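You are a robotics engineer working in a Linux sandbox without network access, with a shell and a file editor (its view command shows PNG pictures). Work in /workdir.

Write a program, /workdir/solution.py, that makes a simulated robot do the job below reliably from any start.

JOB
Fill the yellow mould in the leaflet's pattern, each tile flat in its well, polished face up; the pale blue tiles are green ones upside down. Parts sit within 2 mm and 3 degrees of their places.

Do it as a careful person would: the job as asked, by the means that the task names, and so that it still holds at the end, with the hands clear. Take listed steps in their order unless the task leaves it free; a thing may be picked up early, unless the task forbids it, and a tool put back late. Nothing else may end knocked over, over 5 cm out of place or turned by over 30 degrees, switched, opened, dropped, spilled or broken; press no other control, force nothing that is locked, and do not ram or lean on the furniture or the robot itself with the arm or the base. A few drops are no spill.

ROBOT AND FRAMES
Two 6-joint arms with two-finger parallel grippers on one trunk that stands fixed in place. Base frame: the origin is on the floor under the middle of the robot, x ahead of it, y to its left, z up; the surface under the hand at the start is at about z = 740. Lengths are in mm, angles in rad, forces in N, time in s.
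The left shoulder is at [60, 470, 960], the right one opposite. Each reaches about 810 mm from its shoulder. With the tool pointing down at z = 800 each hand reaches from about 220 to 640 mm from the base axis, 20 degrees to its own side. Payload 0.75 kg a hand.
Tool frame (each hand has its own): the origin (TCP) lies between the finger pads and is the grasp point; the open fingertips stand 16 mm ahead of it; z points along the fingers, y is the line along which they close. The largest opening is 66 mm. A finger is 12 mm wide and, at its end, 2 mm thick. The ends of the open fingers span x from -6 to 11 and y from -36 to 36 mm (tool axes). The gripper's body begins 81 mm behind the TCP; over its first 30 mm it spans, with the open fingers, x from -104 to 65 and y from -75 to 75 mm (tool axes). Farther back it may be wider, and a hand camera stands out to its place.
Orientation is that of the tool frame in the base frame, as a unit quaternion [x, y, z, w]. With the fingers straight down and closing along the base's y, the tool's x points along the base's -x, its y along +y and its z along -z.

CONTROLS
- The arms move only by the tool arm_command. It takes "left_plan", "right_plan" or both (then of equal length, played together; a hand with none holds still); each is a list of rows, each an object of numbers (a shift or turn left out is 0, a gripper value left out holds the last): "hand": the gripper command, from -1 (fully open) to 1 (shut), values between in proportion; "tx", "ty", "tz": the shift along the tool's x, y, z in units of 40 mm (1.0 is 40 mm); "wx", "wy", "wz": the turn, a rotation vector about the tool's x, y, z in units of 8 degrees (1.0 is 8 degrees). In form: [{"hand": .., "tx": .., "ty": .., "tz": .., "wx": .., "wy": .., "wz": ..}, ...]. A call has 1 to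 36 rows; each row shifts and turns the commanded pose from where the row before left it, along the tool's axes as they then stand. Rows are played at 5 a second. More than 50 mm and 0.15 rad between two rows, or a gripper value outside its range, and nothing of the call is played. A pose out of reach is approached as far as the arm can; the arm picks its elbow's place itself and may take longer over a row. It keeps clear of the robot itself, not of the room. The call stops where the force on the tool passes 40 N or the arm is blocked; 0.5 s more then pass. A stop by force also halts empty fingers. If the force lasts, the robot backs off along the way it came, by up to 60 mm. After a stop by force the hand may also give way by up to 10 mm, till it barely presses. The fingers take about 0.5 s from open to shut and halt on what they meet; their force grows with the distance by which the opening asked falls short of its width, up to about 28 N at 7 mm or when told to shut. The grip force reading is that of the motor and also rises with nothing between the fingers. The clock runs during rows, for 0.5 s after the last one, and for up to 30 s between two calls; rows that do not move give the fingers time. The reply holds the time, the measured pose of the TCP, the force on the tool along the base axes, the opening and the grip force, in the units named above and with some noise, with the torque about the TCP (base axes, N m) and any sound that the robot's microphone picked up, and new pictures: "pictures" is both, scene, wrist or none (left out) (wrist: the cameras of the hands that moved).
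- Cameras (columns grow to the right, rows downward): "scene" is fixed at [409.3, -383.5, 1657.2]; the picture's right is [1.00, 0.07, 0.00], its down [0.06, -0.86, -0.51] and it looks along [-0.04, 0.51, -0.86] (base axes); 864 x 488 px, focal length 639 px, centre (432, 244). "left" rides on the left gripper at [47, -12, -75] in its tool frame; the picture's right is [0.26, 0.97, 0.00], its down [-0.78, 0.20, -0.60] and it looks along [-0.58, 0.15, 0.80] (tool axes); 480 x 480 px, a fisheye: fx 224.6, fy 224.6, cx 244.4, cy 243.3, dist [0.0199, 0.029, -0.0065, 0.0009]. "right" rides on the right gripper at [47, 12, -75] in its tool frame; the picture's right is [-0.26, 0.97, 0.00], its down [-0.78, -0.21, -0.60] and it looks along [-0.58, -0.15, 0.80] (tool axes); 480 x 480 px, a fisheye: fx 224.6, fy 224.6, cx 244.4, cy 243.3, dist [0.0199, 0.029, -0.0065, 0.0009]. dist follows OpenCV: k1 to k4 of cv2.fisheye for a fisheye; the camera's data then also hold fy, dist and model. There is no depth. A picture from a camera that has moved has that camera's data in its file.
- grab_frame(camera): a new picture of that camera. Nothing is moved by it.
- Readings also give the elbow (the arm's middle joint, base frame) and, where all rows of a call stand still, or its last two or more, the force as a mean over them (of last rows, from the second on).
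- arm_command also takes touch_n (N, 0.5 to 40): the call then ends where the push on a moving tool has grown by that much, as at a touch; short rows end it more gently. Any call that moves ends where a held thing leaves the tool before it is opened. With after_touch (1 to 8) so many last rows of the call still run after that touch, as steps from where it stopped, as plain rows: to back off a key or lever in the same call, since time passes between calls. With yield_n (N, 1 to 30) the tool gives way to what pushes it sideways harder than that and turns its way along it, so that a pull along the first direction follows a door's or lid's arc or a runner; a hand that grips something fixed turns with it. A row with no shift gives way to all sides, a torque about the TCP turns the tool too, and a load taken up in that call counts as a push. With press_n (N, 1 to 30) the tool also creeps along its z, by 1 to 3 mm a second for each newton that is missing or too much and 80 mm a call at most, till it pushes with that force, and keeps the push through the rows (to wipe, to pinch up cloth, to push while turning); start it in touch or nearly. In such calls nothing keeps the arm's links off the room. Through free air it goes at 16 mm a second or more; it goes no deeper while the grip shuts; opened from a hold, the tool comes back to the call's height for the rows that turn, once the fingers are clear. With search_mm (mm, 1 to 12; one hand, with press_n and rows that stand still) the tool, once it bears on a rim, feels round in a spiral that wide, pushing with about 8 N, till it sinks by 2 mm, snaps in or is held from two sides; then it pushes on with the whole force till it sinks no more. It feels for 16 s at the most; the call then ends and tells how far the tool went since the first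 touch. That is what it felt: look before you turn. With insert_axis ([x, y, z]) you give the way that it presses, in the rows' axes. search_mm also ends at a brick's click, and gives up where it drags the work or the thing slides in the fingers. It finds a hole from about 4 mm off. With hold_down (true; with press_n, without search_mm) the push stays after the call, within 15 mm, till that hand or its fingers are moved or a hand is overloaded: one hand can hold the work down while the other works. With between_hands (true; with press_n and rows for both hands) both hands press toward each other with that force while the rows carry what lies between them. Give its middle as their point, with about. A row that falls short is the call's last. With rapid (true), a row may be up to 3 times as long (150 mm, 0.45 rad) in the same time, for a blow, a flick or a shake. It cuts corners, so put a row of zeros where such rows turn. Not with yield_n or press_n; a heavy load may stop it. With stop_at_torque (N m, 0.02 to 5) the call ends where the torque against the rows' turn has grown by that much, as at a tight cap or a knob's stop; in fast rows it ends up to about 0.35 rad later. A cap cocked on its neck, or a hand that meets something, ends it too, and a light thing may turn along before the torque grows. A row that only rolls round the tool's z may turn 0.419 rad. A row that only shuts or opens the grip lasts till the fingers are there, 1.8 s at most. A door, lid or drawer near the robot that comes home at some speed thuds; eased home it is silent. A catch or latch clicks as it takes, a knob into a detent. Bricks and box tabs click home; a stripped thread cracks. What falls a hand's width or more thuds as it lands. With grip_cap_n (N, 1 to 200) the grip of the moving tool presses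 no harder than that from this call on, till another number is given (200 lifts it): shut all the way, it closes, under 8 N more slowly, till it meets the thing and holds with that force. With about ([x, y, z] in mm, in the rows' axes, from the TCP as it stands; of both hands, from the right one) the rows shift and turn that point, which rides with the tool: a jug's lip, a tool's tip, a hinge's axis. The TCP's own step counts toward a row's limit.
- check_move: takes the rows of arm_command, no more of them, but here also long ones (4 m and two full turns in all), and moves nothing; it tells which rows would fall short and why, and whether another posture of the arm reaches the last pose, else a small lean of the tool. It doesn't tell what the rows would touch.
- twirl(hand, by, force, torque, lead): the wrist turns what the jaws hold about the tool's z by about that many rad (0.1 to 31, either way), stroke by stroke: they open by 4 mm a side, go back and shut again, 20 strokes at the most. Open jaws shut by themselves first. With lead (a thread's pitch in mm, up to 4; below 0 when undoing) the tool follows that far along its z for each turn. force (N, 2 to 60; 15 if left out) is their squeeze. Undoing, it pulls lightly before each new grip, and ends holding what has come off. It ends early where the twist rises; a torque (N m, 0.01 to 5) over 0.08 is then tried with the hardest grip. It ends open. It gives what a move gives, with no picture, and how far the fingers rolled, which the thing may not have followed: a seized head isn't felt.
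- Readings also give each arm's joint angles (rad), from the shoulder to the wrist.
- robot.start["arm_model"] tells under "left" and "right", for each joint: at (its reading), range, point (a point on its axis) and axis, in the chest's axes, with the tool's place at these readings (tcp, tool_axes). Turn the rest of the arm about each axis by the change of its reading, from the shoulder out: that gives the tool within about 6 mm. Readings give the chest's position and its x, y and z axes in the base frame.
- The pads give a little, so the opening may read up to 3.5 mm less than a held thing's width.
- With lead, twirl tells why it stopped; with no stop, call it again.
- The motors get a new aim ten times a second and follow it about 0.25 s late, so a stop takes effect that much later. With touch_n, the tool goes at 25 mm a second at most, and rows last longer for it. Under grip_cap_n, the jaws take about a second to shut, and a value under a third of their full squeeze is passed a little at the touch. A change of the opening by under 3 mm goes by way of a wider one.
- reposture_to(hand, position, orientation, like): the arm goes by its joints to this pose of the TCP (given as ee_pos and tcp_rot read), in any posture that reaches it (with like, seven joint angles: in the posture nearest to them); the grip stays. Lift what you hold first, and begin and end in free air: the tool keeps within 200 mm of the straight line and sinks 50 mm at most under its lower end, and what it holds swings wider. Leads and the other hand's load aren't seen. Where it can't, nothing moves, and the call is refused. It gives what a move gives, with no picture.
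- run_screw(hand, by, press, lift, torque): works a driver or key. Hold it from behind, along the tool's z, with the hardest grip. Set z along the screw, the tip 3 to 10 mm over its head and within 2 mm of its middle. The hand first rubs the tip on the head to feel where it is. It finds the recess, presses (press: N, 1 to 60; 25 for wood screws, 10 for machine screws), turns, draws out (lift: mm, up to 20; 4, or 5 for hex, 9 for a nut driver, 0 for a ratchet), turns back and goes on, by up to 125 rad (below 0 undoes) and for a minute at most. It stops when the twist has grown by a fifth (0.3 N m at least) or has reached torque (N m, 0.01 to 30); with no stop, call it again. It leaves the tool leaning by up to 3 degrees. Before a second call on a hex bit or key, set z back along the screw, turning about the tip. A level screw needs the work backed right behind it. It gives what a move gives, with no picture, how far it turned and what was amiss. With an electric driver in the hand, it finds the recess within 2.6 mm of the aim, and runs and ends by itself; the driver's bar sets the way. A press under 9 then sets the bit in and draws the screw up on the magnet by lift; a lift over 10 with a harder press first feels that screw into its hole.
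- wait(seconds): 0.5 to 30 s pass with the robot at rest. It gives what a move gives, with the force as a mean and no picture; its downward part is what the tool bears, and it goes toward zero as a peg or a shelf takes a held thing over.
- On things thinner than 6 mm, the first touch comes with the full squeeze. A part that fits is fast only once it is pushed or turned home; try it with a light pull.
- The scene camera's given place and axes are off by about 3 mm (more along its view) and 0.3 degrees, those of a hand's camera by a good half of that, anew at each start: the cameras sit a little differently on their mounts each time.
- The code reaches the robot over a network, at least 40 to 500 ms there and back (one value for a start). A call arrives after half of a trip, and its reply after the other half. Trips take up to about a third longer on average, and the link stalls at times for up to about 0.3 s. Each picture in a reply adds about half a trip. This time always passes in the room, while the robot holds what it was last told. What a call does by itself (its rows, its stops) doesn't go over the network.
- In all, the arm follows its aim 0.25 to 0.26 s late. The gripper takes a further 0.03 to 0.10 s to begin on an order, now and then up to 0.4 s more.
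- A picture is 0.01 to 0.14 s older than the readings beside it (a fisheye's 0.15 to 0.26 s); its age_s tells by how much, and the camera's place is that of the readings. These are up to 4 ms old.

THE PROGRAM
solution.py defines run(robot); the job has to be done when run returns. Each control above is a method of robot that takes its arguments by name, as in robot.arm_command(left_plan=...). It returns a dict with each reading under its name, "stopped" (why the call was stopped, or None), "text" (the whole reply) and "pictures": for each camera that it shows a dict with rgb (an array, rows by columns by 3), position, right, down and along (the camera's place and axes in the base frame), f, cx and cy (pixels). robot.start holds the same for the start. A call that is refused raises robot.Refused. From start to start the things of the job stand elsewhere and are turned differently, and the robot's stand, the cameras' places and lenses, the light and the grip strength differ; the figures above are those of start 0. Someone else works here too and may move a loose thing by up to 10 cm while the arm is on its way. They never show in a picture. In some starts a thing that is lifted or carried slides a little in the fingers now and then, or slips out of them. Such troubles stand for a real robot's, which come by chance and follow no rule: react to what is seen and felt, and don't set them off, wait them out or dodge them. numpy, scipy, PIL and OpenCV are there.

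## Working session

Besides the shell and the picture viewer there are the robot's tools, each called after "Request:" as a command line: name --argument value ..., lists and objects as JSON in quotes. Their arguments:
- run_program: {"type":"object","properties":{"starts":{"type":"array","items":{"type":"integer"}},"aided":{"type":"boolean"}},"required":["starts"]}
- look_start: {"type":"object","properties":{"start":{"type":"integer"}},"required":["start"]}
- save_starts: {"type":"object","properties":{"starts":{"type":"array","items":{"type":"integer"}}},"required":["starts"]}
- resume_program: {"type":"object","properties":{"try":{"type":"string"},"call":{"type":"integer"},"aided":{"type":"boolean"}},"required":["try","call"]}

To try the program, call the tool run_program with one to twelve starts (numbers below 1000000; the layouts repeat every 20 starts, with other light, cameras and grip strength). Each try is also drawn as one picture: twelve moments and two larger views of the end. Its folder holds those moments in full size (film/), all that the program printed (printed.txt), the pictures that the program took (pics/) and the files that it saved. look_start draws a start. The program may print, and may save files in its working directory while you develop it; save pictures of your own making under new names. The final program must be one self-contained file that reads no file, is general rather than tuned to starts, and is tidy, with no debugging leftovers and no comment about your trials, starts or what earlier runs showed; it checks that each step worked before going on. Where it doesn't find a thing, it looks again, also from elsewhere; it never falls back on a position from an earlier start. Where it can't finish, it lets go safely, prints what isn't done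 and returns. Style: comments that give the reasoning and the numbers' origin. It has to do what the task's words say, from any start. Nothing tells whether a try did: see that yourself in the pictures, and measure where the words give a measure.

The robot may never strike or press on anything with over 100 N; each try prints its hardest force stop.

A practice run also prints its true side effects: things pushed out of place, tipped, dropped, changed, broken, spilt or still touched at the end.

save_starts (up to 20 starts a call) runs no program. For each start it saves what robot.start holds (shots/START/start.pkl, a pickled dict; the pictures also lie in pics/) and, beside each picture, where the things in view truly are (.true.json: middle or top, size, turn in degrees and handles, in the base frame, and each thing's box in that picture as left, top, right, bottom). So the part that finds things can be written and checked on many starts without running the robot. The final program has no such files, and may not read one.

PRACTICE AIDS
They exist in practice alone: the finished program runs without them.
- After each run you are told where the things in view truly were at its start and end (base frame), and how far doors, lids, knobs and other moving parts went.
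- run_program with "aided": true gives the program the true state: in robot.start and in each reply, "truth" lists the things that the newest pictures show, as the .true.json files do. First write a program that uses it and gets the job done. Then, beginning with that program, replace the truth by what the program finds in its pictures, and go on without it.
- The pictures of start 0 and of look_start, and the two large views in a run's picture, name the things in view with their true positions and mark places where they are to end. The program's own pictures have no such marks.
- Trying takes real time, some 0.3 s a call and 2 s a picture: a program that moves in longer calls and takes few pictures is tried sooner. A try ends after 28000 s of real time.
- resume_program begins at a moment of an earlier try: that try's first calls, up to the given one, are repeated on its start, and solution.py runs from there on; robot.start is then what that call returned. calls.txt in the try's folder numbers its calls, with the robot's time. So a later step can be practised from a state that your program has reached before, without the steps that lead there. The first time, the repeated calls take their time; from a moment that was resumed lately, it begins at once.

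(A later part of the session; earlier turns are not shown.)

```bash
cd /workdir; cat src/e_job.py
```

```text
# ---------------------------------------------------------------- handling the tiles

GRIP_DEPTH = 4.5    # of the fingertips below a tile's top: they don't fit between seated tiles
HOVER = 30.0        # above a tile, for the picture that the grasp is aimed by
PICK_OPENING = 62.0
LEANS = sorted(np.arange(-40, 36, 5) * DEG, key=abs)   # a leaning hand reaches farther

# A well has 0.75 mm of play, about what the arm scatters by. So the tile goes in tilted, with
# its lowest corner toward the wells that are still empty: that corner dips into the well well
# clear of its walls and is then pushed up to them, and the tile drops flat when it is let go.
LOW = np.array([-1.0, 1.0])
LOW_CORNER = np.r_[24 * LOW, -4.0]
TILT = turn(*np.cross(UP, unit(np.r_[LOW, 0])) * 9 * DEG)
SEATED = 1.6          # a well's play, and as much again for what a picture can be off
EASY_REACH = 600.0    # from the shoulder, for a hand that needn't lean
MAX_SETBACKS = 8      # for one well


def grasp_pose(T, side, lean, above=0.0):
    """The tool's pose for gripping a tile at T; a leaning fingertip has one corner lower."""
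    depth = GRIP_DEPTH - 2.5 * abs(np.sin(lean)) - above
    return (T @ shift(0, 0, 4 - depth) @ turn(0, 0, side * np.pi / 2) @ DOWN
            @ turn(0, lean, 0) @ shift(*-TIP))


def entry(mould, well, sideways, height):
    """The tilted tile with its low corner so far toward the well's corner, and over the ribs."""
    corner = np.r_[LOW * (24 + np.asarray(sideways)), RIB_TOP + height - WELL_FLOOR - 4]
    return placed(mould, well) @ shift(*corner) @ TILT @ shift(*-LOW_CORNER)


def best_quarter(arm, T, hold, above):
    """(effort, turn): the easiest of the four turns in which a tile so held can come to T."""
    turns = [turn(0, 0, k * np.pi / 2) for k in range(4)]
    return min(((arm.effort(T @ Q @ hold, raised(T @ Q @ hold, above)), Q) for Q in turns),
               key=lambda option: option[0])


class Job(Bench):
    def __init__(self, robot):
        super().__init__(robot)
        self.pattern, self.near_edge = {}, 0.0
        # What has been tried for the present well, so that the next try goes another way.
        self.failures, self.handovers = [], Counter()

    def failed_near(self, G, angle=np.pi):
        return sum(distance(G, F) < 20 and abs(wrap(yaw_of(G) - yaw_of(F), np.pi)) < angle
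                   for F in self.failures)

    def obstacles(self, P, ignore):
        """The height of what the map has at these points."""
        height = np.full(len(P), TABLE)
        seated = [Thing("green", placed(self.mould, well)) for well in self.mould.filled]
        for thing in self.racks + [self.mould] + seated + self.loose:
            if thing is not ignore:
                height = np.maximum(height, (thing.outside(P) < 1) * thing.corners()[:, 2].max())
        return height

    def best_side(self, arm, T, lean, tile=None):
        """(effort, side) of the easiest grasp at T; of a tile, one where the fingers have room."""
        tips = TIP + [(x, y, 0) for x in (-TIP_HALF, TIP_HALF) for y in (-34, -27, 27, 34)]
        options = []
        for side in range(4):
            G = grasp_pose(T, side, lean)
            effort = arm.effort(G, grasp_pose(T, side, lean, HOVER))
            if tile and effort < np.inf:
                P = apply(G, tips)
                effort += 8 * max(0, (self.obstacles(P, tile) - P[:, 2]).max())
                effort += 10 * self.failed_near(G, 45 * DEG)
            options.append((effort, side))
        return min(options)

    def best_lean(self, arm, *places):
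        """(cost, lean) of the least lean with which the arm can hold a tile at all these poses."""
        for lean in LEANS:
            effort = 0
            for T in places:
                effort += self.best_side(arm, T, lean)[0]
                if effort == np.inf:
                    break
            else:
                return (lean / DEG) ** 2 / 25 + effort, lean
        return np.inf, 0

    def grip(self, arm, tile, side, lean):
        """From over the tile, guides the open fingers down beside it and shuts them."""
        self.sight(arm, tile, 30)
        for attempt in range(6):
            miss = inv(grasp_pose(tile.T, side, lean)) @ arm.pose
            along, across, high = turn(0, lean, 0)[:3, :3] @ (apply(miss, TIP) - TIP)
            turned = np.linalg.norm(rotvec(miss[:3, :3])) / DEG
            slack = max(1, attempt / 2)    # a finger may have come to rest on something
            if abs(high) < slack and abs(across) < 2.5 and abs(along) < 3.5 and turned < 2 * slack:
                break
            if np.hypot(along, across) > 12 or turned > 8:
                if arm.posture(grasp_pose(tile.T, side, lean)) is None:
                    raise Trouble("the tile isn't where it can be gripped so")
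                arm.step(grasp_pose(tile.T, side, lean, HOVER))
                self.sight(arm, tile, 15)
            else:
                arm.settle(grasp_pose(tile.T, side, lean), (2, 2, 0.7, 1.5), tile.T[:3, :3])
                self.sight(arm, tile)
        else:
            raise Trouble("the fingers don't get to the tile")
        arm.play([arm.aim], SHUT, still=0)
        if not 44 < arm.opening < 50:
            raise Trouble("the grip missed the tile")
        # Shutting centres the tile between the fingers and squares it with them.
        grasp = inv(arm.pose) @ tile.T
        across = max(itertools.chain(grasp[:3, :2].T, -grasp[:3, :2].T), key=lambda axis: axis[1])
        normal = grasp[:3, 2]
        arm.grasp = pose(rot(normal * (np.cross(across, (0, 1, 0)) @ normal)) @ grasp[:3, :3],
                         grasp[:3, 3] * (1, 0, 1))
        arm.held = tile

    def pick(self, arm, tile, lean):
        side = self.best_side(arm, tile.T, lean, tile)[1]
        self.failures.append(grasp_pose(tile.T, side, lean))   # unless it ends in the well
        self.go(arm, grasp_pose(tile.T, side, lean, HOVER), grip_for(PICK_OPENING))
        self.grip(arm, tile, side, lean)
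        self.loose.remove(tile)
        tile.level = None
        arm.step(raised(arm.pose, 25))

    def let_go(self, arm, away):
        arm.held = None
        arm.play([arm.aim], grip_for(PICK_OPENING - 3), still=1)
        arm.step(shift(*away) @ arm.pose)

    def carry(self, arm, T, above):
        """Brings the tile over the pose T, turned by the quarter turns that suit the arm best."""
        arm.grasp = arm.grasp @ inv(best_quarter(arm, T, inv(arm.grasp), above)[1])
        self.go(arm, raised(T @ inv(arm.grasp), above))

    def insert(self, arm, well):
        tile, mould = arm.held, self.mould

        def move(sideways, height, within, tries=3):
            goal = entry(mould, well, sideways, height) @ inv(arm.grasp)
            if arm.stretch(goal) > MAX_STRETCH + 25:
                raise Trouble("the well is out of reach")
            arm.settle(goal, within, mould.T[:3, :3], tries)

        def state(reach=0):
            """Where the low corner is, as entry counts it, and by what angle the tile is askew."""
            self.sight(arm, mould, reach)
            T = inv(placed(mould, well)) @ tile.T
            corner = apply(T, LOW_CORNER)
            return (corner[:2] * LOW - 24, corner[2] + WELL_FLOOR + 4 - RIB_TOP,
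                    abs(yaw_of(T @ inv(TILT))) / DEG)

        self.carry(arm, entry(mould, well, -2, 0), 22)
        if np.linalg.norm(state(30)[0]) > 15:
            move(-2, 22, (3, 3, 3, 2))
            state(10)
        for _ in range(8):
            move(-2.3, 3.5, (1.5, 1.5, 1.8, 0.6))
            sideways, height, askew = state()
            if abs(sideways + 2.3).max() > 2.0 or height > 7 or askew > 1.0:
                continue
            move(-2.0, -2.0, (9, 9, 1.0, 9))
            move(2.0, -2.7, (1.1, 1.1, 1.2, 9))
            sideways, height, askew = state()
            if abs(sideways - 0.6).max() < 1.8 and height < -1.0 and askew < 1.6:
                break
            arm.step(raised(arm.pose, 3.5 - height))
        else:
            raise Trouble("the tile doesn't go into its well")
        self.let_go(arm, 25 * UP)
        self.seat(arm, tile, well)

    def misfit(self, arm, tile, well):
        """By how many mm the tile's corners appear off their places in the well, along x and y.

        An edge that rests on a rib stands out and is raised. Seen from across the tile, both make
        it appear farther out; so the camera looks from the side of the low corner, which is in.
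        """
        mould, T = self.mould, arm.pose
        side = np.sign(mould.T[:3, :2] @ LOW @ T[:3, 1])
        ray, eye = T[:3, :3] @ (-0.05, -0.3 * side, 1), apply(T, arm.mount[:3, 3])
        spot = apply(placed(mould, well), 4 * UP)
        arm.step(arm.drawn_in(shift(*spot - eye + ray * (eye - spot)[2] / ray[2]) @ T, -5))
        mould.filled[well], tile.in_well = tile, True
        try:
            pic = self.sight(arm, mould, 10)
        finally:
            del mould.filled[well]
        off = np.full(2, np.inf)
        for reaches in ((4, 2.5, 1.5, 1.5), (14, 9, 5, 3, 2, 1.5)):
            tile.T = placed(mould, well)
            if quality(fit(pic, tile, doubts(3, 0, 0, 3), [], reaches), 2) > 0.45:
                corners = np.array([(x, y, 0) for x in (-24, 24) for y in (-24, 24)])
                off = abs(apply(inv(placed(mould, well)) @ tile.T, corners) - corners).max(0)[:2]
                break
        tile.T = placed(mould, well)
        return off if face_share(pic, tile, ["mould"]) < 0.15 else None

    def straddle(self, well, axis, height):
        """Lowers open fingers to this height on both sides of a well. Returns the arm that did."""
        def goal(side, lean, above=0.0):
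            lowest = WELL_FLOOR + 8 - GRIP_DEPTH - (TIP_HALF - 2.5) * abs(np.sin(lean))
            return grasp_pose(placed(self.mould, well), side, lean, height - lowest + above)

        cost, arm, side, lean = min(
            ((arm.effort(goal(side, lean), goal(side, lean, 25)) + 8 * abs(lean) + (arm is self.right),
              arm, side, lean) for arm in self.arms for side in (1 - axis, 3 - axis) for lean in LEANS),
            key=lambda option: option[0])
        if cost == np.inf:
            raise Trouble("the well is out of reach")
        self.go(arm, goal(side, lean, 25), OPEN)
        self.sight(arm, self.mould, 30)
        for above in (8, 0, 0, 0, 0):
            arm.settle(goal(side, lean, above), (1, 1, 0.6, 0.7), np.eye(3))
            self.sight(arm, self.mould)
            miss = difference(arm.pose, goal(side, lean))
            if np.all(abs(miss) < doubts(1.3, 0.7, 0.8, 0.8)):
                break
        if np.any(abs(miss) > doubts(3, 2, 2, 2)):
            raise Trouble("the fingers don't get to the well")
        return arm

    def seat(self, arm, tile, well):
        """Checks that the tile lies in its well, and nudges it in if it doesn't.

        The fingers close just above the seated tiles: they push what stands out toward the
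        well's middle, and pass over it once it has dropped.
        """
        off = self.misfit(arm, tile, well)
        first = 0 if off is None else int(np.argmax(off))
        for nudge in range(first, first + 4):
            if off is None or off.max() < SEATED:
                break
            arm = self.straddle(well, nudge % 2, WELL_FLOOR + 8 + 1.2)
            arm.play([arm.aim], grip_for(45))
            self.let_go(arm, 25 * UP)
            off = self.misfit(arm, tile, well)
        if off is None or 2 * SEATED < off.max() < np.inf:
            raise Trouble("the tile doesn't lie in its well")
        self.mould.filled[well] = tile
        self.failures, self.handovers = [], Counter()

    def draw_near(self):
        """Slides the mould toward the robot if its empty wells are too far for a steady hand."""
        mould = self.mould
        wells = np.array([placed(mould, well)[:2, 3] for well in self.empty_wells()])
        corners = mould.corners()[[0, 2, 6, 4], :2]
        rim = np.vstack([np.linspace(a, b, 12) for a, b in zip(corners, np.roll(corners, 1, 0))])

        def farthest(way):      # the tile's tilt suits the left arm
            return np.min([np.linalg.norm(wells + way - arm.shoulder[:2], axis=1)
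                           + 35 * (arm is self.right) for arm in self.arms], axis=0).max()

        def room(way):
            P = np.vstack([rim + share * way for share in (0.3, 0.6, 1)])
            return min([thing.outside(P).min() for thing in self.racks + self.loose]
                       + [P[:, 0].min() - self.near_edge + 35])

        stay = np.zeros(2)
        if farthest(stay) < EASY_REACH + 45 or any((0, j) in mould.filled for j in range(4)):
            return
        ways = [np.array(way) for way in itertools.product(range(-150, 1, 10), range(-80, 121, 10))]
        way = min([stay] + [way for way in ways if room(way) > 18],
                  key=lambda way: max(farthest(way), EASY_REACH) + 0.1 * np.linalg.norm(way))
        if farthest(way) > farthest(stay) - 20:
            return
        arm = self.straddle((0, 2), 1, WELL_FLOOR + 1.3)
        arm.play([arm.aim], grip_for(PITCH - 2.5))      # a light grip on the ribs beside that well
        start, steps = arm.pose, int(np.linalg.norm(way) / 25) + 1
        for share in np.linspace(0, 1, steps + 1)[1:]:
            arm.step(shift(*share * way, 0) @ start)
        mould.T = shift(*way, 0) @ mould.T
        self.let_go(arm, 25 * UP)
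        self.sight(arm, mould, 60, self.view(arm, *mould.T[:2, 3]))

    def relay_spot(self, arm, hold):
        """A free place where this arm can put a tile down and the other one can take it."""
        other, things = self.other(arm), self.racks + [self.mould]
        spots = [rack.T @ shift(x, y, RAIL_TOP + 4 - rack.T[2, 3]) for rack in self.racks
                 for x, y in SLOTS]
        for x, y in itertools.product(np.arange(self.near_edge + 40, 520, 20), range(-200, 201, 20)):
            if all(thing.outside((x, y)) > 65 for thing in things):
                yaw = np.arctan2(y - other.shoulder[1], x - other.shoulder[0])
                spots.append(flat(x, y, TABLE + 4, wrap(yaw, np.pi / 2)))
        spots = [T for T in spots if all(distance(T, tile.T) > 70 for tile in self.loose)]
        spots.sort(key=lambda T: max(np.linalg.norm(T[:2, 3] - other.shoulder[:2]),
                                     np.linalg.norm(T[:2, 3] - arm.shoulder[:2]) - 60))
        return next((T for T in spots if best_quarter(arm, T, hold, 110)[0] < np.inf), None)

    def set_down(self, arm):
        tile, spot = arm.held, self.relay_spot(arm, inv(arm.grasp))
        if spot is None:
            raise Trouble("there is no free place for the tile")
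        beside = min(self.racks + [self.mould], key=lambda thing: thing.outside(spot[:3, 3]))
        place = inv(beside.T) @ spot
        self.carry(arm, spot, 110)
        with suppress(Trouble):     # a tile that can't be measured has to be put down all the same
            self.sight(arm, beside, 20)
        spot = beside.T @ place
        arm.step(raised(spot, 15) @ inv(arm.grasp))
        arm.settle(raised(spot, 0.3) @ inv(arm.grasp), (3, 3, 1, 2), np.eye(3))
        self.let_go(arm, 30 * UP)
        tile.T, tile.level = spot, spot[2, 3]
        self.loose.append(tile)

    def hand_over(self, giver, target):
        """Turns the held tile over: the other hand takes it from below, across the first grip."""
        tile, taker = giver.held, self.other(giver)
        lean = self.best_lean(taker, target)[1]
        over = turn(np.pi, 0, 0)
        facing = shift(400, 0, 910) @ turn(-giver.side * np.pi / 2, 0, 0)
        across = int(abs(giver.grasp[1, 1]) > 0.7)
        options = []
        for roll, side in itertools.product(np.arange(8) * np.pi / 4, (across, across + 2)):
            T = facing @ turn(0, 0, roll)
            G = grasp_pose(T @ over, side, lean)
            effort = giver.effort(T @ inv(giver.grasp)) + taker.effort(G, shift(0, 60 * taker.side, 0) @ G)
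            effort += 3 * G[0, 0]      # a camera that looks toward the wall sees the tile best
            options.append((effort + 2 * self.handovers[roll, side], roll, side))
        effort, roll, side = min(options)
        if effort == np.inf:
            raise Trouble("the tile can't be handed over")
        self.handovers[roll, side] += 1
        self.park(taker)
        self.parked.clear()
        giver.travel(facing @ turn(0, 0, roll) @ inv(giver.grasp), 910)
        self.look(giver)
        turned = Thing("shaded", tile.T @ over)
        turned.level = None
        taker.travel(grasp_pose(turned.T, side, lean, 110), 910, grip_for(66))
        taker.step(grasp_pose(turned.T, side, lean, HOVER + 10))
        self.grip(taker, turned, side, lean)
        self.let_go(giver, 60 * tile.T[:3, 2])
        taker.step(shift(*60 * turned.T[:3, 2]) @ taker.pose)
        turned.colour = "blue"     # until it is seen to be green
        self.carry(taker, target, 60)
        self.look(taker)
        if turned.colour == "blue":       # tipped a little, it no longer mirrors the lamp
            taker.step(taker.pose @ turn(0.3, 0, 0))
            self.look(taker)

    def fetch(self, well, colour):
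        """Picks up the tile that is the easiest to bring here. Tells if the other arm is needed."""
        target = entry(self.mould, well, 0, 0)
        options = []
        for tile, arm in itertools.product(self.loose, self.arms):
            # A tile that has dropped is in the way, and may lie on another one.
            extra = 25 * self.failed_near(tile.T) + 8 * (arm is self.right) - 100 * (tile.level is None)
            if tile.colour == colour:
                cost, lean = self.best_lean(arm, tile.T, target)
                options.append((cost + extra, False, arm, tile, lean))
            if tile.colour in (colour, "blue") and (colour == "green" or tile.colour == colour):
                cost, lean = self.best_lean(arm, tile.T)
                cost += 45 + self.best_lean(self.other(arm), target)[0] / 2
                options.append((cost + extra, tile.colour == colour, arm, tile, lean))
        cost, relay, arm, tile, lean = min(options, key=lambda option: option[0], default=[np.inf] * 5)
        if cost == np.inf:
            raise Trouble(f"no {colour} tile can be brought to the next well")
        if relay:
            lean = next((lean for lean in LEANS if self.best_side(arm, tile.T, lean)[0] < np.inf and
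                         self.relay_spot(arm, grasp_pose(np.eye(4), 0, lean)) is not None), lean)
        print(well, colour, tile.colour, relay, arm.name, round(lean / DEG))
        self.pick(arm, tile, lean)
        return relay

    def fill(self, well):
        """Makes the next move toward filling this well."""
        colour, relay = self.pattern[well], False
        if not any(arm.held for arm in self.arms):
            home = placed(self.mould, well)
            for tile in self.loose:
                if (tile.colour == colour and distance(tile.T, home) < 7 and not self.failed_near(home)
                        and abs(wrap(yaw_of(tile.T) - yaw_of(home), np.pi / 2)) < 8 * DEG):
                    self.failures.append(home)
                    self.loose.remove(tile)
                    return self.seat(self.straddle(well, 0, RIB_TOP + 30), tile, well)
            self.draw_near()
            relay = self.fetch(well, colour)
        arm = self.left if self.left.held else self.right
        target = entry(self.mould, well, 0, 0)
        depth = 4 - apply(inv(arm.grasp), TIP)[2]      # deeper fingertips would land on the ribs
        if arm.held.colour == "blue":
            self.hand_over(arm, target)
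        elif (arm.held.colour == colour and not relay and depth < 6.7
              and best_quarter(arm, target, inv(arm.grasp), 22)[0] < np.inf):
            self.insert(arm, well)
        else:
            self.set_down(arm)

    def back_off(self):
        for arm in self.arms:
            if not 44 < arm.opening < 50:
                arm.held = None
            if not arm.held:
                arm.play([arm.aim], OPEN)
            if arm not in self.parked:
                arm.step(arm.pose @ shift(0, 0, -30))

    def recover(self, keep):
        """Looks at things afresh. A tile stays in the hand if it may, and if it can be measured."""
        self.back_off()
        for arm in self.arms:
            if arm.held:
                with suppress(Trouble):
                    self.sight(arm, self.mould, 60, self.view(arm, *self.mould.T[:2, 3]))
                    if keep:
                        return
                self.set_down(arm)
        self.survey()

    def check_all(self):
        """A last look at the whole mould: a well that shows another colour counts as empty."""
        pic = self.sight(self.left, self.mould, 60, self.view(self.left, *self.mould.T[:2, 3]))
        for well, tile in list(self.mould.filled.items()):
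            tile.T = placed(self.mould, well)
            wrong = [name for name in ("mould", "red", "green") if name != tile.colour]
            if face_share(pic, tile, wrong) > 0.5:
                del self.mould.filled[well]
                raise Trouble("a well doesn't show its tile")

    def work(self):
        self.first_map()
        self.near_edge = min(thing.corners()[:, 0].min() for thing in self.racks + [self.mould])
        self.pattern = self.read_pattern()
        moves, setbacks, unsure = Counter(), Counter(), True
        while True:
            well = next(iter(self.empty_wells()), None)
            moves[well] += 1
            try:
                if unsure:
                    self.recover(keep=setbacks[well] % 2 == 1)
                    unsure = False
                if well is None:
                    return self.check_all()
                if moves[well] > 2 * MAX_SETBACKS:
                    raise Trouble("the tile doesn't get to its well")
                self.fill(well)
            except (Trouble, self.robot.Refused) as trouble:
                print("trouble:", trouble)
                setbacks[well] += 1
                unsure = True
                if setbacks[well] > MAX_SETBACKS:
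                    raise

    def withdraw(self):
        """Leaves the hands empty and clear of the work."""
        with suppress(Trouble, self.robot.Refused):
            self.back_off()
        for arm in sorted(self.arms, key=lambda arm: not arm.held):
            with suppress(Trouble, self.robot.Refused):
                if arm.held:
                    self.set_down(arm)
            with suppress(Trouble, self.robot.Refused):
                self.park(arm)


def run(robot):
    job = Job(robot)
    try:
        job.work()
    except (Trouble, robot.Refused) as trouble:
        empty = job.empty_wells() if job.mould else WELLS
        places = ", ".join(f"{4 - i}/{4 - j}" for i, j in empty)
        print(f"Not done: {trouble}. Wells still to fill (row/column from the far left): {places}")
    job.withdraw()
```

```bash
cd /workdir; ls; ls runs 2>/dev/null | tail -20; cat x_log.py e7.py; cat rv.py vs.py; cat sq.py sm.py lg.sh pl.py; cat t27.py t37.py
```

```text
base.py
build.py
dev.py
e1.py
e2.py
e3.py
e4.py
e5.py
e6.py
e7.py
ed.py
kin0.py
lg.sh
mont.py
pics
pl.py
racks.pkl
runs
rv.py
shots
sm.py
solution.py
sq.py
src
src_012
start0
t1.py
t10.py
t11.py
t12.py
t13.py
t14.py
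t15.py
t16.py
t17.py
t18.py
t19.py
t2.py
t20.py
t21.py
t22.py
t23.py
t24.py
t25.py
t26.py
t27.py
t28.py
t29.py
t3.py
t30.py
t31.py
t32.py
t33.py
t34.py
t35.py
t36.py
t37.py
t38.py
t39.py
t4.py
t5.py
t6.py
t7.py
t8.py
t9.py
truth.py
v
vis0.py
vs.py
x_log.py
007_start4
007_start7
008_start0
009_start0
009_start7
010_start0
010_start7
011_start0
012_start0
012_start17
012_start7
013_start3
014_start0
014_start17
014_start18
014_start2
014_start3
014_start5
014_start6
014_start7


# ---- development log
import pickle, time, traceback, builtins
np.set_printoptions(precision=1, suppress=True, linewidth=170, floatmode='fixed')
LOG=[]; OUT=open('log.txt','w'); N=[0,0.0]
def print(*a): builtins.print(f'[{N[0]:4d} {N[1]:5.0f}]',*a,file=OUT,flush=True)
def fmt(d): return f"{d[:3]} {d[3:]/DEG}"
class Proxy:
    def __init__(s,r): s._r=r; s.start=r.start; s.Refused=r.Refused
    def __getattr__(s,k):
        def f(**kw):
            r=getattr(s._r,k)(**kw); N[0]+=1; N[1]=r.get('t',N[1])
            if r.get('stopped'): print('STOPPED',r['stopped'])
            return r
        return f
def patch(cls,name):
    def deco(g):
        old=getattr(cls,name); setattr(cls,name,lambda *a,**k:g(old,*a,**k))
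    return deco
@patch(Arm,'look')
def _(old,arm):
    pic=old(arm); pic.n=N[0]; pic.arm=arm.name
    LOG.append(dict(k='look',n=N[0],arm=arm.name,q=arm.q,reading=arm.reading,cam=pic.T,mount=arm.mount,opening=arm.opening,table=arm.table,grasp=arm.grasp if arm.held else None)); return pic
@patch(Arm,'play')
def _(old,arm,aims,*a,**k):
    q,aim=arm.q,arm.aim
    try: return old(arm,aims,*a,**k)
    finally: LOG.append(dict(k='play',n=N[0],arm=arm.name,q0=q,aim0=aim,q=arm.q,aim=arm.aim,steps=len(aims),bias=arm.bias.copy(),force=arm.reply[arm.name+'_ft_force'],opening=arm.opening,grip=arm.reply[arm.name+'_grasp_force']))
@patch(Arm,'step')
def _(old,arm,T,*a):
    p=arm.pose; want=arm.joints_for(T,arm.q); old(arm,T,*a); LOG[-1].update(want=want,goal=T,pose=arm.pose,pose0=p)
    print('      step',(T[:3,3]-p[:3,3]),'miss',fmt(difference(arm.pose,T)),'F',np.array(arm.reply[arm.name+'_ft_force']))
@patch(Bench,'match')
def _(old,self,pic,thing,doubt,reach=0):
    b=thing.T; r=old(self,pic,thing,doubt,reach)
    LOG.append(dict(k='match',n=getattr(pic,'n',0),cam=pic.T,table=pic.table,colour=thing.colour,before=b,after=thing.T,doubt=doubt,reach=reach,score=r,filled=list(thing.filled),in_well=thing.in_well,
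        held=any(a.held is thing for a in self.arms),loose=[t.T for t in self.loose if t is not thing]))
    if not getattr(self,'quiet',0): print('    match',thing.colour,'held' if LOG[-1]['held'] else 'well' if thing.in_well else '',reach,f'{r:.2f}',fmt(difference(thing.T,b)))
    return r
@patch(Bench,'scan')
def _(old,self,*a):
    self.quiet=1; r=old(self,*a); self.quiet=0; print('  scan',[(t.colour[0],round(float(s),2),int(t.T[0,3]),int(t.T[1,3])) for s,t in r]); return r
@patch(Bench,'sight')
def _(old,self,arm,thing,*a):
    r=old(self,arm,thing,*a)
    if arm.held and thing is self.mould and getattr(self,'cur',None):
        T=inv(placed(thing,self.cur))@arm.held.T; c=apply(T,LOW_CORNER)
        print('   state',c[:2]*LOW-24,f'h {c[2]+WELL_FLOOR+4-RIB_TOP:.1f}',rotvec((T@inv(TILT))[:3,:3])/DEG,f'depth {4-apply(inv(arm.grasp),TIP)[2]:.1f}')
    return r
for _n in ('fetch','pick','insert','set_down','hand_over','let_go','survey','recover','grip','straddle','check_all','withdraw'):
    def _f(old,self,*a,_n=_n,**k):
        print(' ',_n)
        if _n=='insert': self.cur=a[1]
        if _n=='set_down': self.cur=None
        r=old(self,*a,**k)
        if _n=='survey': print('  loose',len(self.loose),[(t.colour[0],int(t.T[0,3]),int(t.T[1,3]),t.level) for t in self.loose])
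        if _n=='grip': print('  gripped',a[0].opening,f'depth {4-apply(inv(a[0].grasp),TIP)[2]:.1f}')
        return r
    patch(Job,_n)(_f)
@patch(Bench,'check_held')
def _(old,self,arm,pic):
    b=arm.pose@arm.grasp; t=arm.held
    LOG.append(dict(k='match',n=pic.n,cam=pic.T,table=pic.table,colour=t.colour,before=b,after=b,doubt=doubts(.1,.1,.1,.1),reach=0,score=0,filled=[],in_well=False,held=True,loose=[])); e=LOG[-1]
    old(self,arm,pic); e['after']=t.T
@patch(Job,'misfit')
def _(old,self,arm,tile,well):
    r=old(self,arm,tile,well); print('  misfit',r); LOG.append(dict(k='misfit',n=N[0],well=well,off=r,colour=tile.colour,T=tile.T,mould=self.mould.T)); return r
@patch(Job,'draw_near')
def _(old,self):
    T=self.mould.T; old(self)
    if distance(T,self.mould.T)>1: print('  drawn',fmt(difference(self.mould.T,T)))
class Enough(Exception): pass
_run=run
def run(robot):
    try: _run(Proxy(robot))
    except Enough: pass
    except Exception: print(traceback.format_exc()); builtins.print('CRASH',traceback.format_exc()[-300:])
    finally: pickle.dump(LOG,open('log.pkl','wb'))


# test: tiles released off their wells on purpose
OFFS=[(2.2,0,0),(0,-2.2,0),(-2.2,0,0),(0,2.2,0),(1,-1,4),(0,0,0),(4,-4,0),(1.6,-1.6,0)]
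@patch(Job,'let_go')
def _(old,self,arm,away):
    if getattr(self,'cur',None) and arm.held and getattr(self,'ins',0):
        self.ins=0
        k=len(self.mould.filled); x,y,w=OFFS[k]
        if x or y or w:
            arm.step(raised(arm.pose,7))
            G=placed(self.mould,self.cur)@flat(x,y,6.0,w*DEG)@inv(arm.grasp)
            for _ in range(2):
                arm.settle(G,(0.5,0.5,1,0.6),np.eye(3),5); self.sight(arm,self.mould)
            T=inv(placed(self.mould,self.cur))@arm.held.T
            print('TEST release at',T[:3,3],yaw_of(T)/DEG)
    return old(self,arm,away)
@patch(Job,'insert')
def _(old,self,arm,well):
    p=self.robot.start['left_ee_pos']
    if any(abs(p[0]-x)<1.5 and abs(p[1]-y)<1.5 for x,y in [(327, 134), (350, 45)]):
        if len(self.mould.filled)>=len(OFFS): raise Enough
        self.ins=1
    return old(self,arm,well)
@patch(Job,'recover')
def _(old,self,**k):
    self.rec=getattr(self,'rec',0)+1
    if self.rec>9: raise Enough
    return old(self,**k)
# replay helpers
exec(open('/workdir/dev.py').read())
def getlog(run):
    d=sorted(glob.glob(f'/workdir/runs/{run}*'))[0]; return d,pickle.load(open(d+'/log.pkl','rb'))
def picof(d,LOG,n):
    e=[e for e in LOG if e['k']=='look' and e['n']==n][0]
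    k=[x['n'] for x in LOG if x['k']=='look'].index(n)
    fs=[f for f in sorted(glob.glob(d+'/pics/*.png'),key=lambda f:int(f.split('/')[-1].split('_')[0])) if '/000_' not in f and 'scene' not in f]
    p=loadpic(fs[k]); p.T=e['cam']; p.table=e['table']; p.hide_gripper(e['mount'],e['opening']); p.e=e
    return p
def thingof(e,key='after'):
    t=Thing(e['colour'],e[key]); t.filled={w:None for w in e['filled']}; t.in_well=e['in_well']; return t
def show(d,LOG,n,s=2,key='after'):
    p=picof(d,LOG,n); ms=[e for e in LOG if e['k']=='match' and e['n']==n]
    im=None
    for e in ms:
        p.T=e['cam']
        o=overlay(p,[thingof(e,key)],s,e['loose'] if e['colour'] in('mould','rack') else [])
        if im is None: im=o
        else:
            base=overlay(p,[],s); m=(o!=base).any(2); im[m]=o[m]
    return im if im is not None else overlay(p,[],s)
def zoom(d,LOG,n,z=4,r=90,which=0,key='after',gain=1.0,raw=False):
    p=picof(d,LOG,n); ms=[e for e in LOG if e['k']=='match' and e['n']==n]; e=ms[which]; p.T=e['cam']
    t=thingof(e,key); ts=[] if raw else [t]+[thingof(x) for x in ms if x['colour'] in('mould',)][-1:]
    im=crop(p,t,z,r,ts,gain); cv2.putText(im,str(n),(5,20),0,0.7,(255,255,255),2); return im
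# vs.py scale cols run:n[:key] ...   overlays of several looks
exec(open('/workdir/rv.py').read())
ims=[]; s=float(sys.argv[1])
for a in sys.argv[3:]:
    r,n,*k=a.split(':'); d,L=getlog(r if 'start' in r else f'{RUN}_start{r}') if 0 else (None,None)
    d=f'/workdir/runs/{r.replace("/","_start")}'; L=pickle.load(open(d+'/log.pkl','rb'))
    im=show(d,L,int(n),2,*k); im=cv2.resize(im,None,fx=s/2,fy=s/2,interpolation=cv2.INTER_AREA)[:int(440*s)]; cv2.putText(im,a,(5,20),0,0.6,(255,255,255),2); ims.append(im)
mont(ims,'v/a.png',int(sys.argv[2]),1)
import sys,re,subprocess,glob
# only what was unusual
for r in sys.argv[1:]:
  for d in sorted(glob.glob('/workdir/runs/'+r+('*' if 'start' not in r else ''))):
    o=subprocess.run(['python3','/workdir/sm.py',d.split('/')[-1]+'/'],capture_output=True,text=True).stdout
    ls=[re.sub(r' H\d+:\S*| #\d+ (recover|check_all|withdraw)| loose 16','',l) for l in o.split('\n') if l.strip()]
    print('==',d.split('/')[-1],len(ls)-1,'picks, until',ls[-1].split()[1] if len(ls)>1 else '')
    for l in ls:
        l=re.sub(r'STOPPED stopped in row \d+ \(\w+ hand\): (.{22}).*?(?= #\d+ trouble)',r'STOP \1',l); l=re.sub(r' #\d+ trouble: stopped in row[^#]*',' ',l)
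        l=re.sub(r'(green|red|cream) \1 ',r'\1 ',l)
        if re.search(r'STOP|trouble|straddle|drawn|Trace|Error|Not done',l) or l.count('<')>4: print(l[:520])
import sys,re,glob
# compact summary: one line per tile, with everything unusual
d=sorted(glob.glob('/workdir/runs/'+sys.argv[1]+'*') if sys.argv[1][-1]!='/' else ['/workdir/runs/'+sys.argv[1]])[0]; a=int(sys.argv[2]) if len(sys.argv)>2 else 0; b=int(sys.argv[3]) if len(sys.argv)>3 else 1e9
out=''
for l in open(d+'/log.txt'):
    m=re.match(r'\[ *(\d+) +(\d+)\] *(.*)',l)
    if not m: out+='\n'+l.strip()[:150]; continue
    n,t,s=int(m[1]),m[2],re.sub(r' +',' ',m[3]).replace('[ ','[')
    if not a<=n<=b: continue
    if re.match(r'\(\d',s): out+=f'\n{n} {t}s {s.replace(" False","").replace(" True"," RELAY")}:'
    elif s.startswith('gripped'): out+=' g'+s.split()[-1]
    elif s.startswith('state'):
        v=re.findall(r'-?\d+\.\d',s); out+=f' <{v[0]},{v[1]},{v[2]}|{v[5]}>' if abs(float(v[2]))<10 else ' .'
    elif s.startswith('match'):
        v=re.findall(r'-?\d+\.\d+',s)
        if ' well ' in s: out+=f' W{v[0]}[{",".join(v[1:6])}]'
        elif ' held ' in s: out+=f' H{n}:{v[0]}[{",".join(v[1:7])}]'
        elif float(v[0])<0.7 or max(abs(float(x)) for x in v[1:4])>7: out+=f' !{n}{s[5:].split("]")[0]}]'
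    elif s.startswith(('step','scan','fetch','pick','grip','insert','let_go')): pass
    elif s.startswith('misfit'): out+=' M'+s[7:].replace(' ',',')
    elif s.startswith('loose'): out+=' '+s.split(' [')[0]
    else: out+=f' #{n} {s[:70]}'
print(out)
#!/bin/bash
# lg.sh run from to : compact log
awk -v a=${2:-0} -v b=${3:-99999} '{n=substr($0,2,4)+0; if (substr($0,1,1)!="[" || (n>=a && n<=b)) print}' runs/$1/log.txt | sed -E 's/ +/ /g; s/\[ /[/g; s/ F \[.*//; s/-0\.0/0/g; s/ 0\.0/ 0/g' | cut -c1-${4:-170}
exec(open('/workdir/rv.py').read())
np.set_printoptions(precision=2, suppress=True, linewidth=200, floatmode='fixed')
d,L=getlog(sys.argv[1]); a,b=map(int,sys.argv[2:4])
for e in L:
    if e['k']=='play' and a<=e['n']<=b: print(e['n'],e['arm'][0],e['steps'],'q',e['q'],'aim-q-dr',np.round((e['aim']-e['q']-Arm.droop(e['q']))*1e3).astype(int),'F',np.round(e['force']).astype(int),e['pose'][:3,3].round() if 'pose' in e else '')
# replays the matches of a run with the present code
exec(open('/workdir/rv.py').read())
np.set_printoptions(precision=2, suppress=True, linewidth=200, floatmode='fixed')
d,L=getlog(sys.argv[1]); ns=[int(a) for a in sys.argv[2:]]
class B(Bench):
    def __init__(s): pass
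b=B()
for n in ns:
    p=picof(d,L,n)
    for e in [e for e in L if e['k']=='match' and e['n']==n]:
        p.T=e['cam']; p.table=e['table']; t=thingof(e,'before'); b.loose=[Thing('red',T) for T in e['loose']]
        s=b.match(p,t,e['doubt'],e['reach']); sh=fit(p,t,e['doubt']*.2,e['loose'],(1.5,))
        print(n,e['colour'],t.colour,e['before'][:3,3].round(),f"was {e['score']:.2f} now {s:.2f}",sh,difference(t.T,e['before'])[:3])
        if e['held']: p.hide(t)
# replays all mould matches of the runs
exec(open('/workdir/rv.py').read())
class B(Bench):
    def __init__(s): pass
b=B()
for run in sys.argv[1:]:
    d,L=getlog(run); o=''
    for n in sorted({e['n'] for e in L if e['k']=='match' and e['colour']=='mould'}):
        p=picof(d,L,n); es=[e for e in L if e['k']=='match' and e['n']==n]
        h=[e for e in es if e['held']]; e=[e for e in es if e['colour']=='mould'][0]; p.T=e['cam']
        if h: p.hide(thingof(h[-1]))
        t=thingof(e,'before'); b.loose=[Thing('red',T) for T in e['loose']]
        s=b.match(p,t,e['doubt'],e['reach']); dd=difference(t.T,e['after'])
        o+=f" {n}:{e['score']:.2f}>{s:.2f}"+(f"{np.round(np.r_[dd[:3],dd[3:]/DEG],1)}" if abs(np.r_[dd[:3],dd[3:]/DEG*2]).max()>0.7 else '')
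    print(run,o)
```

```bash
cd /workdir; ./lg.sh 014_start2 196 262 150; python3 vs.py 1.3 3 014/2:207 014/2:211 014/2:213 014/2:219 014/2:224 014/2:256
```

```text
[197 330] step [0.0 0 25.0] miss [0.7 0.8 1.0] [0.0 -0.3 0.3]
[198 331] step [40.7 46.2 0] miss [0.7 2.0 0.4] [-0.1 -0.3 0.6]
[199 331] match mould 10 0.90 [-1.0 2.0 0.1] [-0.1 -0.1 0]
[199 331] misfit [0.3 0.2]
[199 331] fetch
[199 331] (2, 0) green green False right 0
[199 331] pick
[201 340] grip
[202 340] match green 30 1.00 [-1.7 -1.4 0.1] [-0.2 0 0.1]
[203 342] step [-5.5 0.9 -36.2] miss [1.5 1.2 2.4] [0.2 -0.2 0]
[204 343] step [-1.5 -1.2 -2.4] miss [1.2 0.7 1.8] [0.1 -0.2 -0.1]
[205 344] step [-1.2 -0.7 -1.8] miss [0.4 0.5 1.0] [0.1 -0.2 -0.1]
[206 345] step [-0.4 -0.5 -1.0] miss [-0.7 -0.3 1.0] [-0.1 0.1 -0.1]
[207 345] match green 0 0.97 [-0.2 0.5 0] [0 -0.1 -0.1]
[208 347] gripped 47.0 depth 3.4
[209 348] step [0.0 0 25.0] miss [0.3 0.2 -1.2] [-0.2 0.2 0.1]
[209 348] insert
[211 353] match green held 0 0.77 [0 0.7 0.5] [-0.3 -0.1 0.2]
[211 353] match mould 30 0.98 [-1.7 -1.7 -2.4] [-0.6 -2.1 0.9]
[211 353] state [-3.1 -0.4] h 22.4 [0.0 2.3 -1.3] depth 4.0
[212 356] step [-1.5 -1.3 -18.1] miss [-0.8 -0.2 -1.1] [0.0 0.1 0.4]
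[213 356] match mould 0 0.93 [-0.6 0.2 -0.2] [0.0 0 0]
[213 356] state [-2.0 -2.9] h 2.7 [0 0.1 0.4] depth 4.0
[214 357] step [-0.1 0.7 -4.6] miss [1.2 0.9 2.3] [0.3 -0.1 -0.1]
[215 358] step [-1.2 -0.9 -2.3] miss [-0.6 0.6 0.1] [0.2 0 0]
[216 360] step [-3.1 3.7 -0.8] miss [0.7 0 2.6] [0.2 0 0]
[217 361] step [-0.7 0 -2.6] miss [1.0 0.6 1.7] [0.2 0 0]
[218 362] step [-1.0 -0.6 -1.7] miss [0.9 0.2 1.3] [0.2 0 0]
[219 362] match mould 0 0.98 [0.2 -0.4 0.1] [0.0 0.2 0.1]
[219 362] state [1.3 3.0] h -1.3 [0.3 -0.2 -0.1] depth 4.1
[220 364] step [0.0 0 4.8] miss [-0.2 -0.4 -3.3] [-0.2 -0.1 -0.2]
[221 365] step [3.5 -5.0 3.3] miss [0.8 -0.9 -3.4] [-0.1 0.4 -0.4]
[222 367] step [-0.8 0.9 3.4] miss [-0.9 0.2 -2.0] [-0.3 0.1 0.1]
[223 368] step [0.9 -0.2 2.0] miss [0.1 -1.3 -1.3] [-0.4 0.1 -0.1]
[224 368] match mould 0 0.94 [-0.1 0.2 0.1] [-0.1 -0.2 -0.1]
[224 368] state [-2.7 -3.9] h 1.9 [-0.4 0.2 -0.1] depth 4.2
[225 370] step [-0.6 1.8 -3.9] miss [-0.8 0.4 1.3] [0.2 0 -0.1]
[226 371] step [0.8 -0.4 -1.3] miss [-0.2 1.7 2.7] [0.3 0.1 0.1]
[227 372] step [0.2 -1.7 -2.7] miss [-1.0 0.3 0.3] [0.1 0.1 0.2]
[228 373] step [-2.6 4.0 -1.0] miss [-0.6 2.4 2.9] [0.3 -0.1 0.1]
[229 375] step [0.6 -2.4 -2.9] miss [-0.4 0.9 1.2] [0.1 -0.1 -0.1]
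[230 376] step [0.4 -0.9 -1.2] miss [0.5 1.6 1.1] [0.3 -0.1 0.1]
[231 376] match mould 0 0.99 [-0.1 -0.3 0] [0.1 0.1 0.1]
[231 376] state [1.7 4.1] h -1.4 [0.2 -0.2 0] depth 4.2
[232 378] step [0.0 0 4.9] miss [-1.2 -2.5 -4.4] [-0.7 0.3 -0.1]
[233 379] step [4.8 -4.1 4.4] miss [1.9 -1.3 -3.0] [-0.1 -0.1 -0.2]
[234 380] step [-1.9 1.3 3.0] miss [-1.1 0.1 -0.8] [-0.3 0 0.1]
[235 380] match mould 0 0.94 [0.3 0.3 0.1] [-0.1 -0.1 -0.1]
[235 380] state [-1.1 -2.8] h 2.4 [-0.1 0.1 0.2] depth 4.2
[236 382] step [0.9 0.6 -4.5] miss [0.9 3.2 4.6] [1.0 -0.5 0.1]
[237 383] step [-0.9 -3.2 -4.6] miss [0.4 1.8 4.3] [0.7 -0.3 0.1]
[238 385] step [-0.4 -1.8 -4.3] miss [0.1 0.8 2.5] [0.2 -0.1 -0.1]
[239 386] step [-3.7 3.5 -3.2] miss [0.1 0.2 1.3] [0.2 -0.1 0.1]
[240 387] step [-0.1 -0.2 -1.3] miss [0.2 0.4 1.0] [0.2 -0.1 0.1]
[241 387] match mould 0 0.96 [-0.3 -0.1 -0.4] [0.0 0 0.1]
[241 387] state [1.7 2.6] h -1.2 [0.2 -0.1 0] depth 4.3
[242 389] step [0.0 0 4.7] miss [0.0 -0.3 -2.8] [0.0 0 0]
[243 390] step [3.6 -4.8 2.8] miss [1.8 -3.6 -3.6] [-0.3 0.2 -0.2]
[244 392] step [-1.8 3.6 3.6] miss [-0.2 -0.2 -0.5] [-0.1 -0.1 0]
[245 392] match mould 0 0.94 [-0.2 0.1 0.5] [0 -0.1 0]
[245 392] state [-2.3 -2.7] h 2.6 [0 0 0] depth 4.3
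[246 393] step [-0.2 0.7 -4.6] miss [1.4 1.3 4.8] [0.6 -0.2 -0.1]
[247 395] step [-1.4 -1.3 -4.8] miss [0.7 0.5 1.6] [0.2 -0.1 -0.2]
[248 396] step [-0.7 -0.5 -1.6] miss [-1.3 0.5 -0.5] [-0.5 -0.2 0.3]
[249 397] step [-2.3 3.8 -0.2] miss [2.0 0.4 0.5] [0.1 -0.1 0.2]
[250 398] step [-2.0 -0.4 -0.5] miss [1.5 -1.0 -1.4] [0 -0.2 -0.1]
[251 400] step [-1.5 1.0 1.4] miss [0.3 -2.4 -0.8] [-0.6 0.1 -0.1]
[252 400] match mould 0 0.92 [-0.9 1.5 -0.3] [-0.1 0.1 -0.5]
[252 400] state [0.1 -2.0] h -3.4 [-0.5 0 0.3] depth 4.3
[253 402] step [0.0 0 6.9] miss [-0.5 -0.8 -2.5] [-0.2 0.1 -0.1]
[254 403] step [2.7 -0.1 2.3] miss [-0.2 -0.3 -1.9] [-0.2 0.2 -0.1]
[255 404] step [0.2 0.3 1.9] miss [-0.3 -0.3 -1.7] [-0.2 0.2 -0.1]
[256 404] match mould 0 0.96 [-0.1 0.2 0.1] [0.0 -0.1 -0.1]
[256 404] state [-2.2 -2.8] h 1.7 [-0.2 0.3 -0.1] depth 4.4
[257 406] step [-0.2 0.8 -3.7] miss [-1.5 -0.3 1.1] [-0.1 0.3 -0.1]
[258 407] step [1.5 0.3 -1.1] miss [-0.1 2.1 3.1] [0.4 -0.1 -0.1]
[259 408] step [0.1 -2.1 -3.1] miss [-1.6 -0.2 -1.5] [0.2 0 0.1]
[260 410] step [-2.0 4.6 0.8] miss [-0.4 2.4 2.9] [0.4 -0.4 0.1]
[261 411] step [0.4 -2.4 -2.9] miss [0.0 -1.1 1.9] [-0.2 -0.1 -0.2]
[262 412] step [0 1.1 -1.9] miss [0.2 1.3 1.5] [0.4 0.1 0.1]
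```

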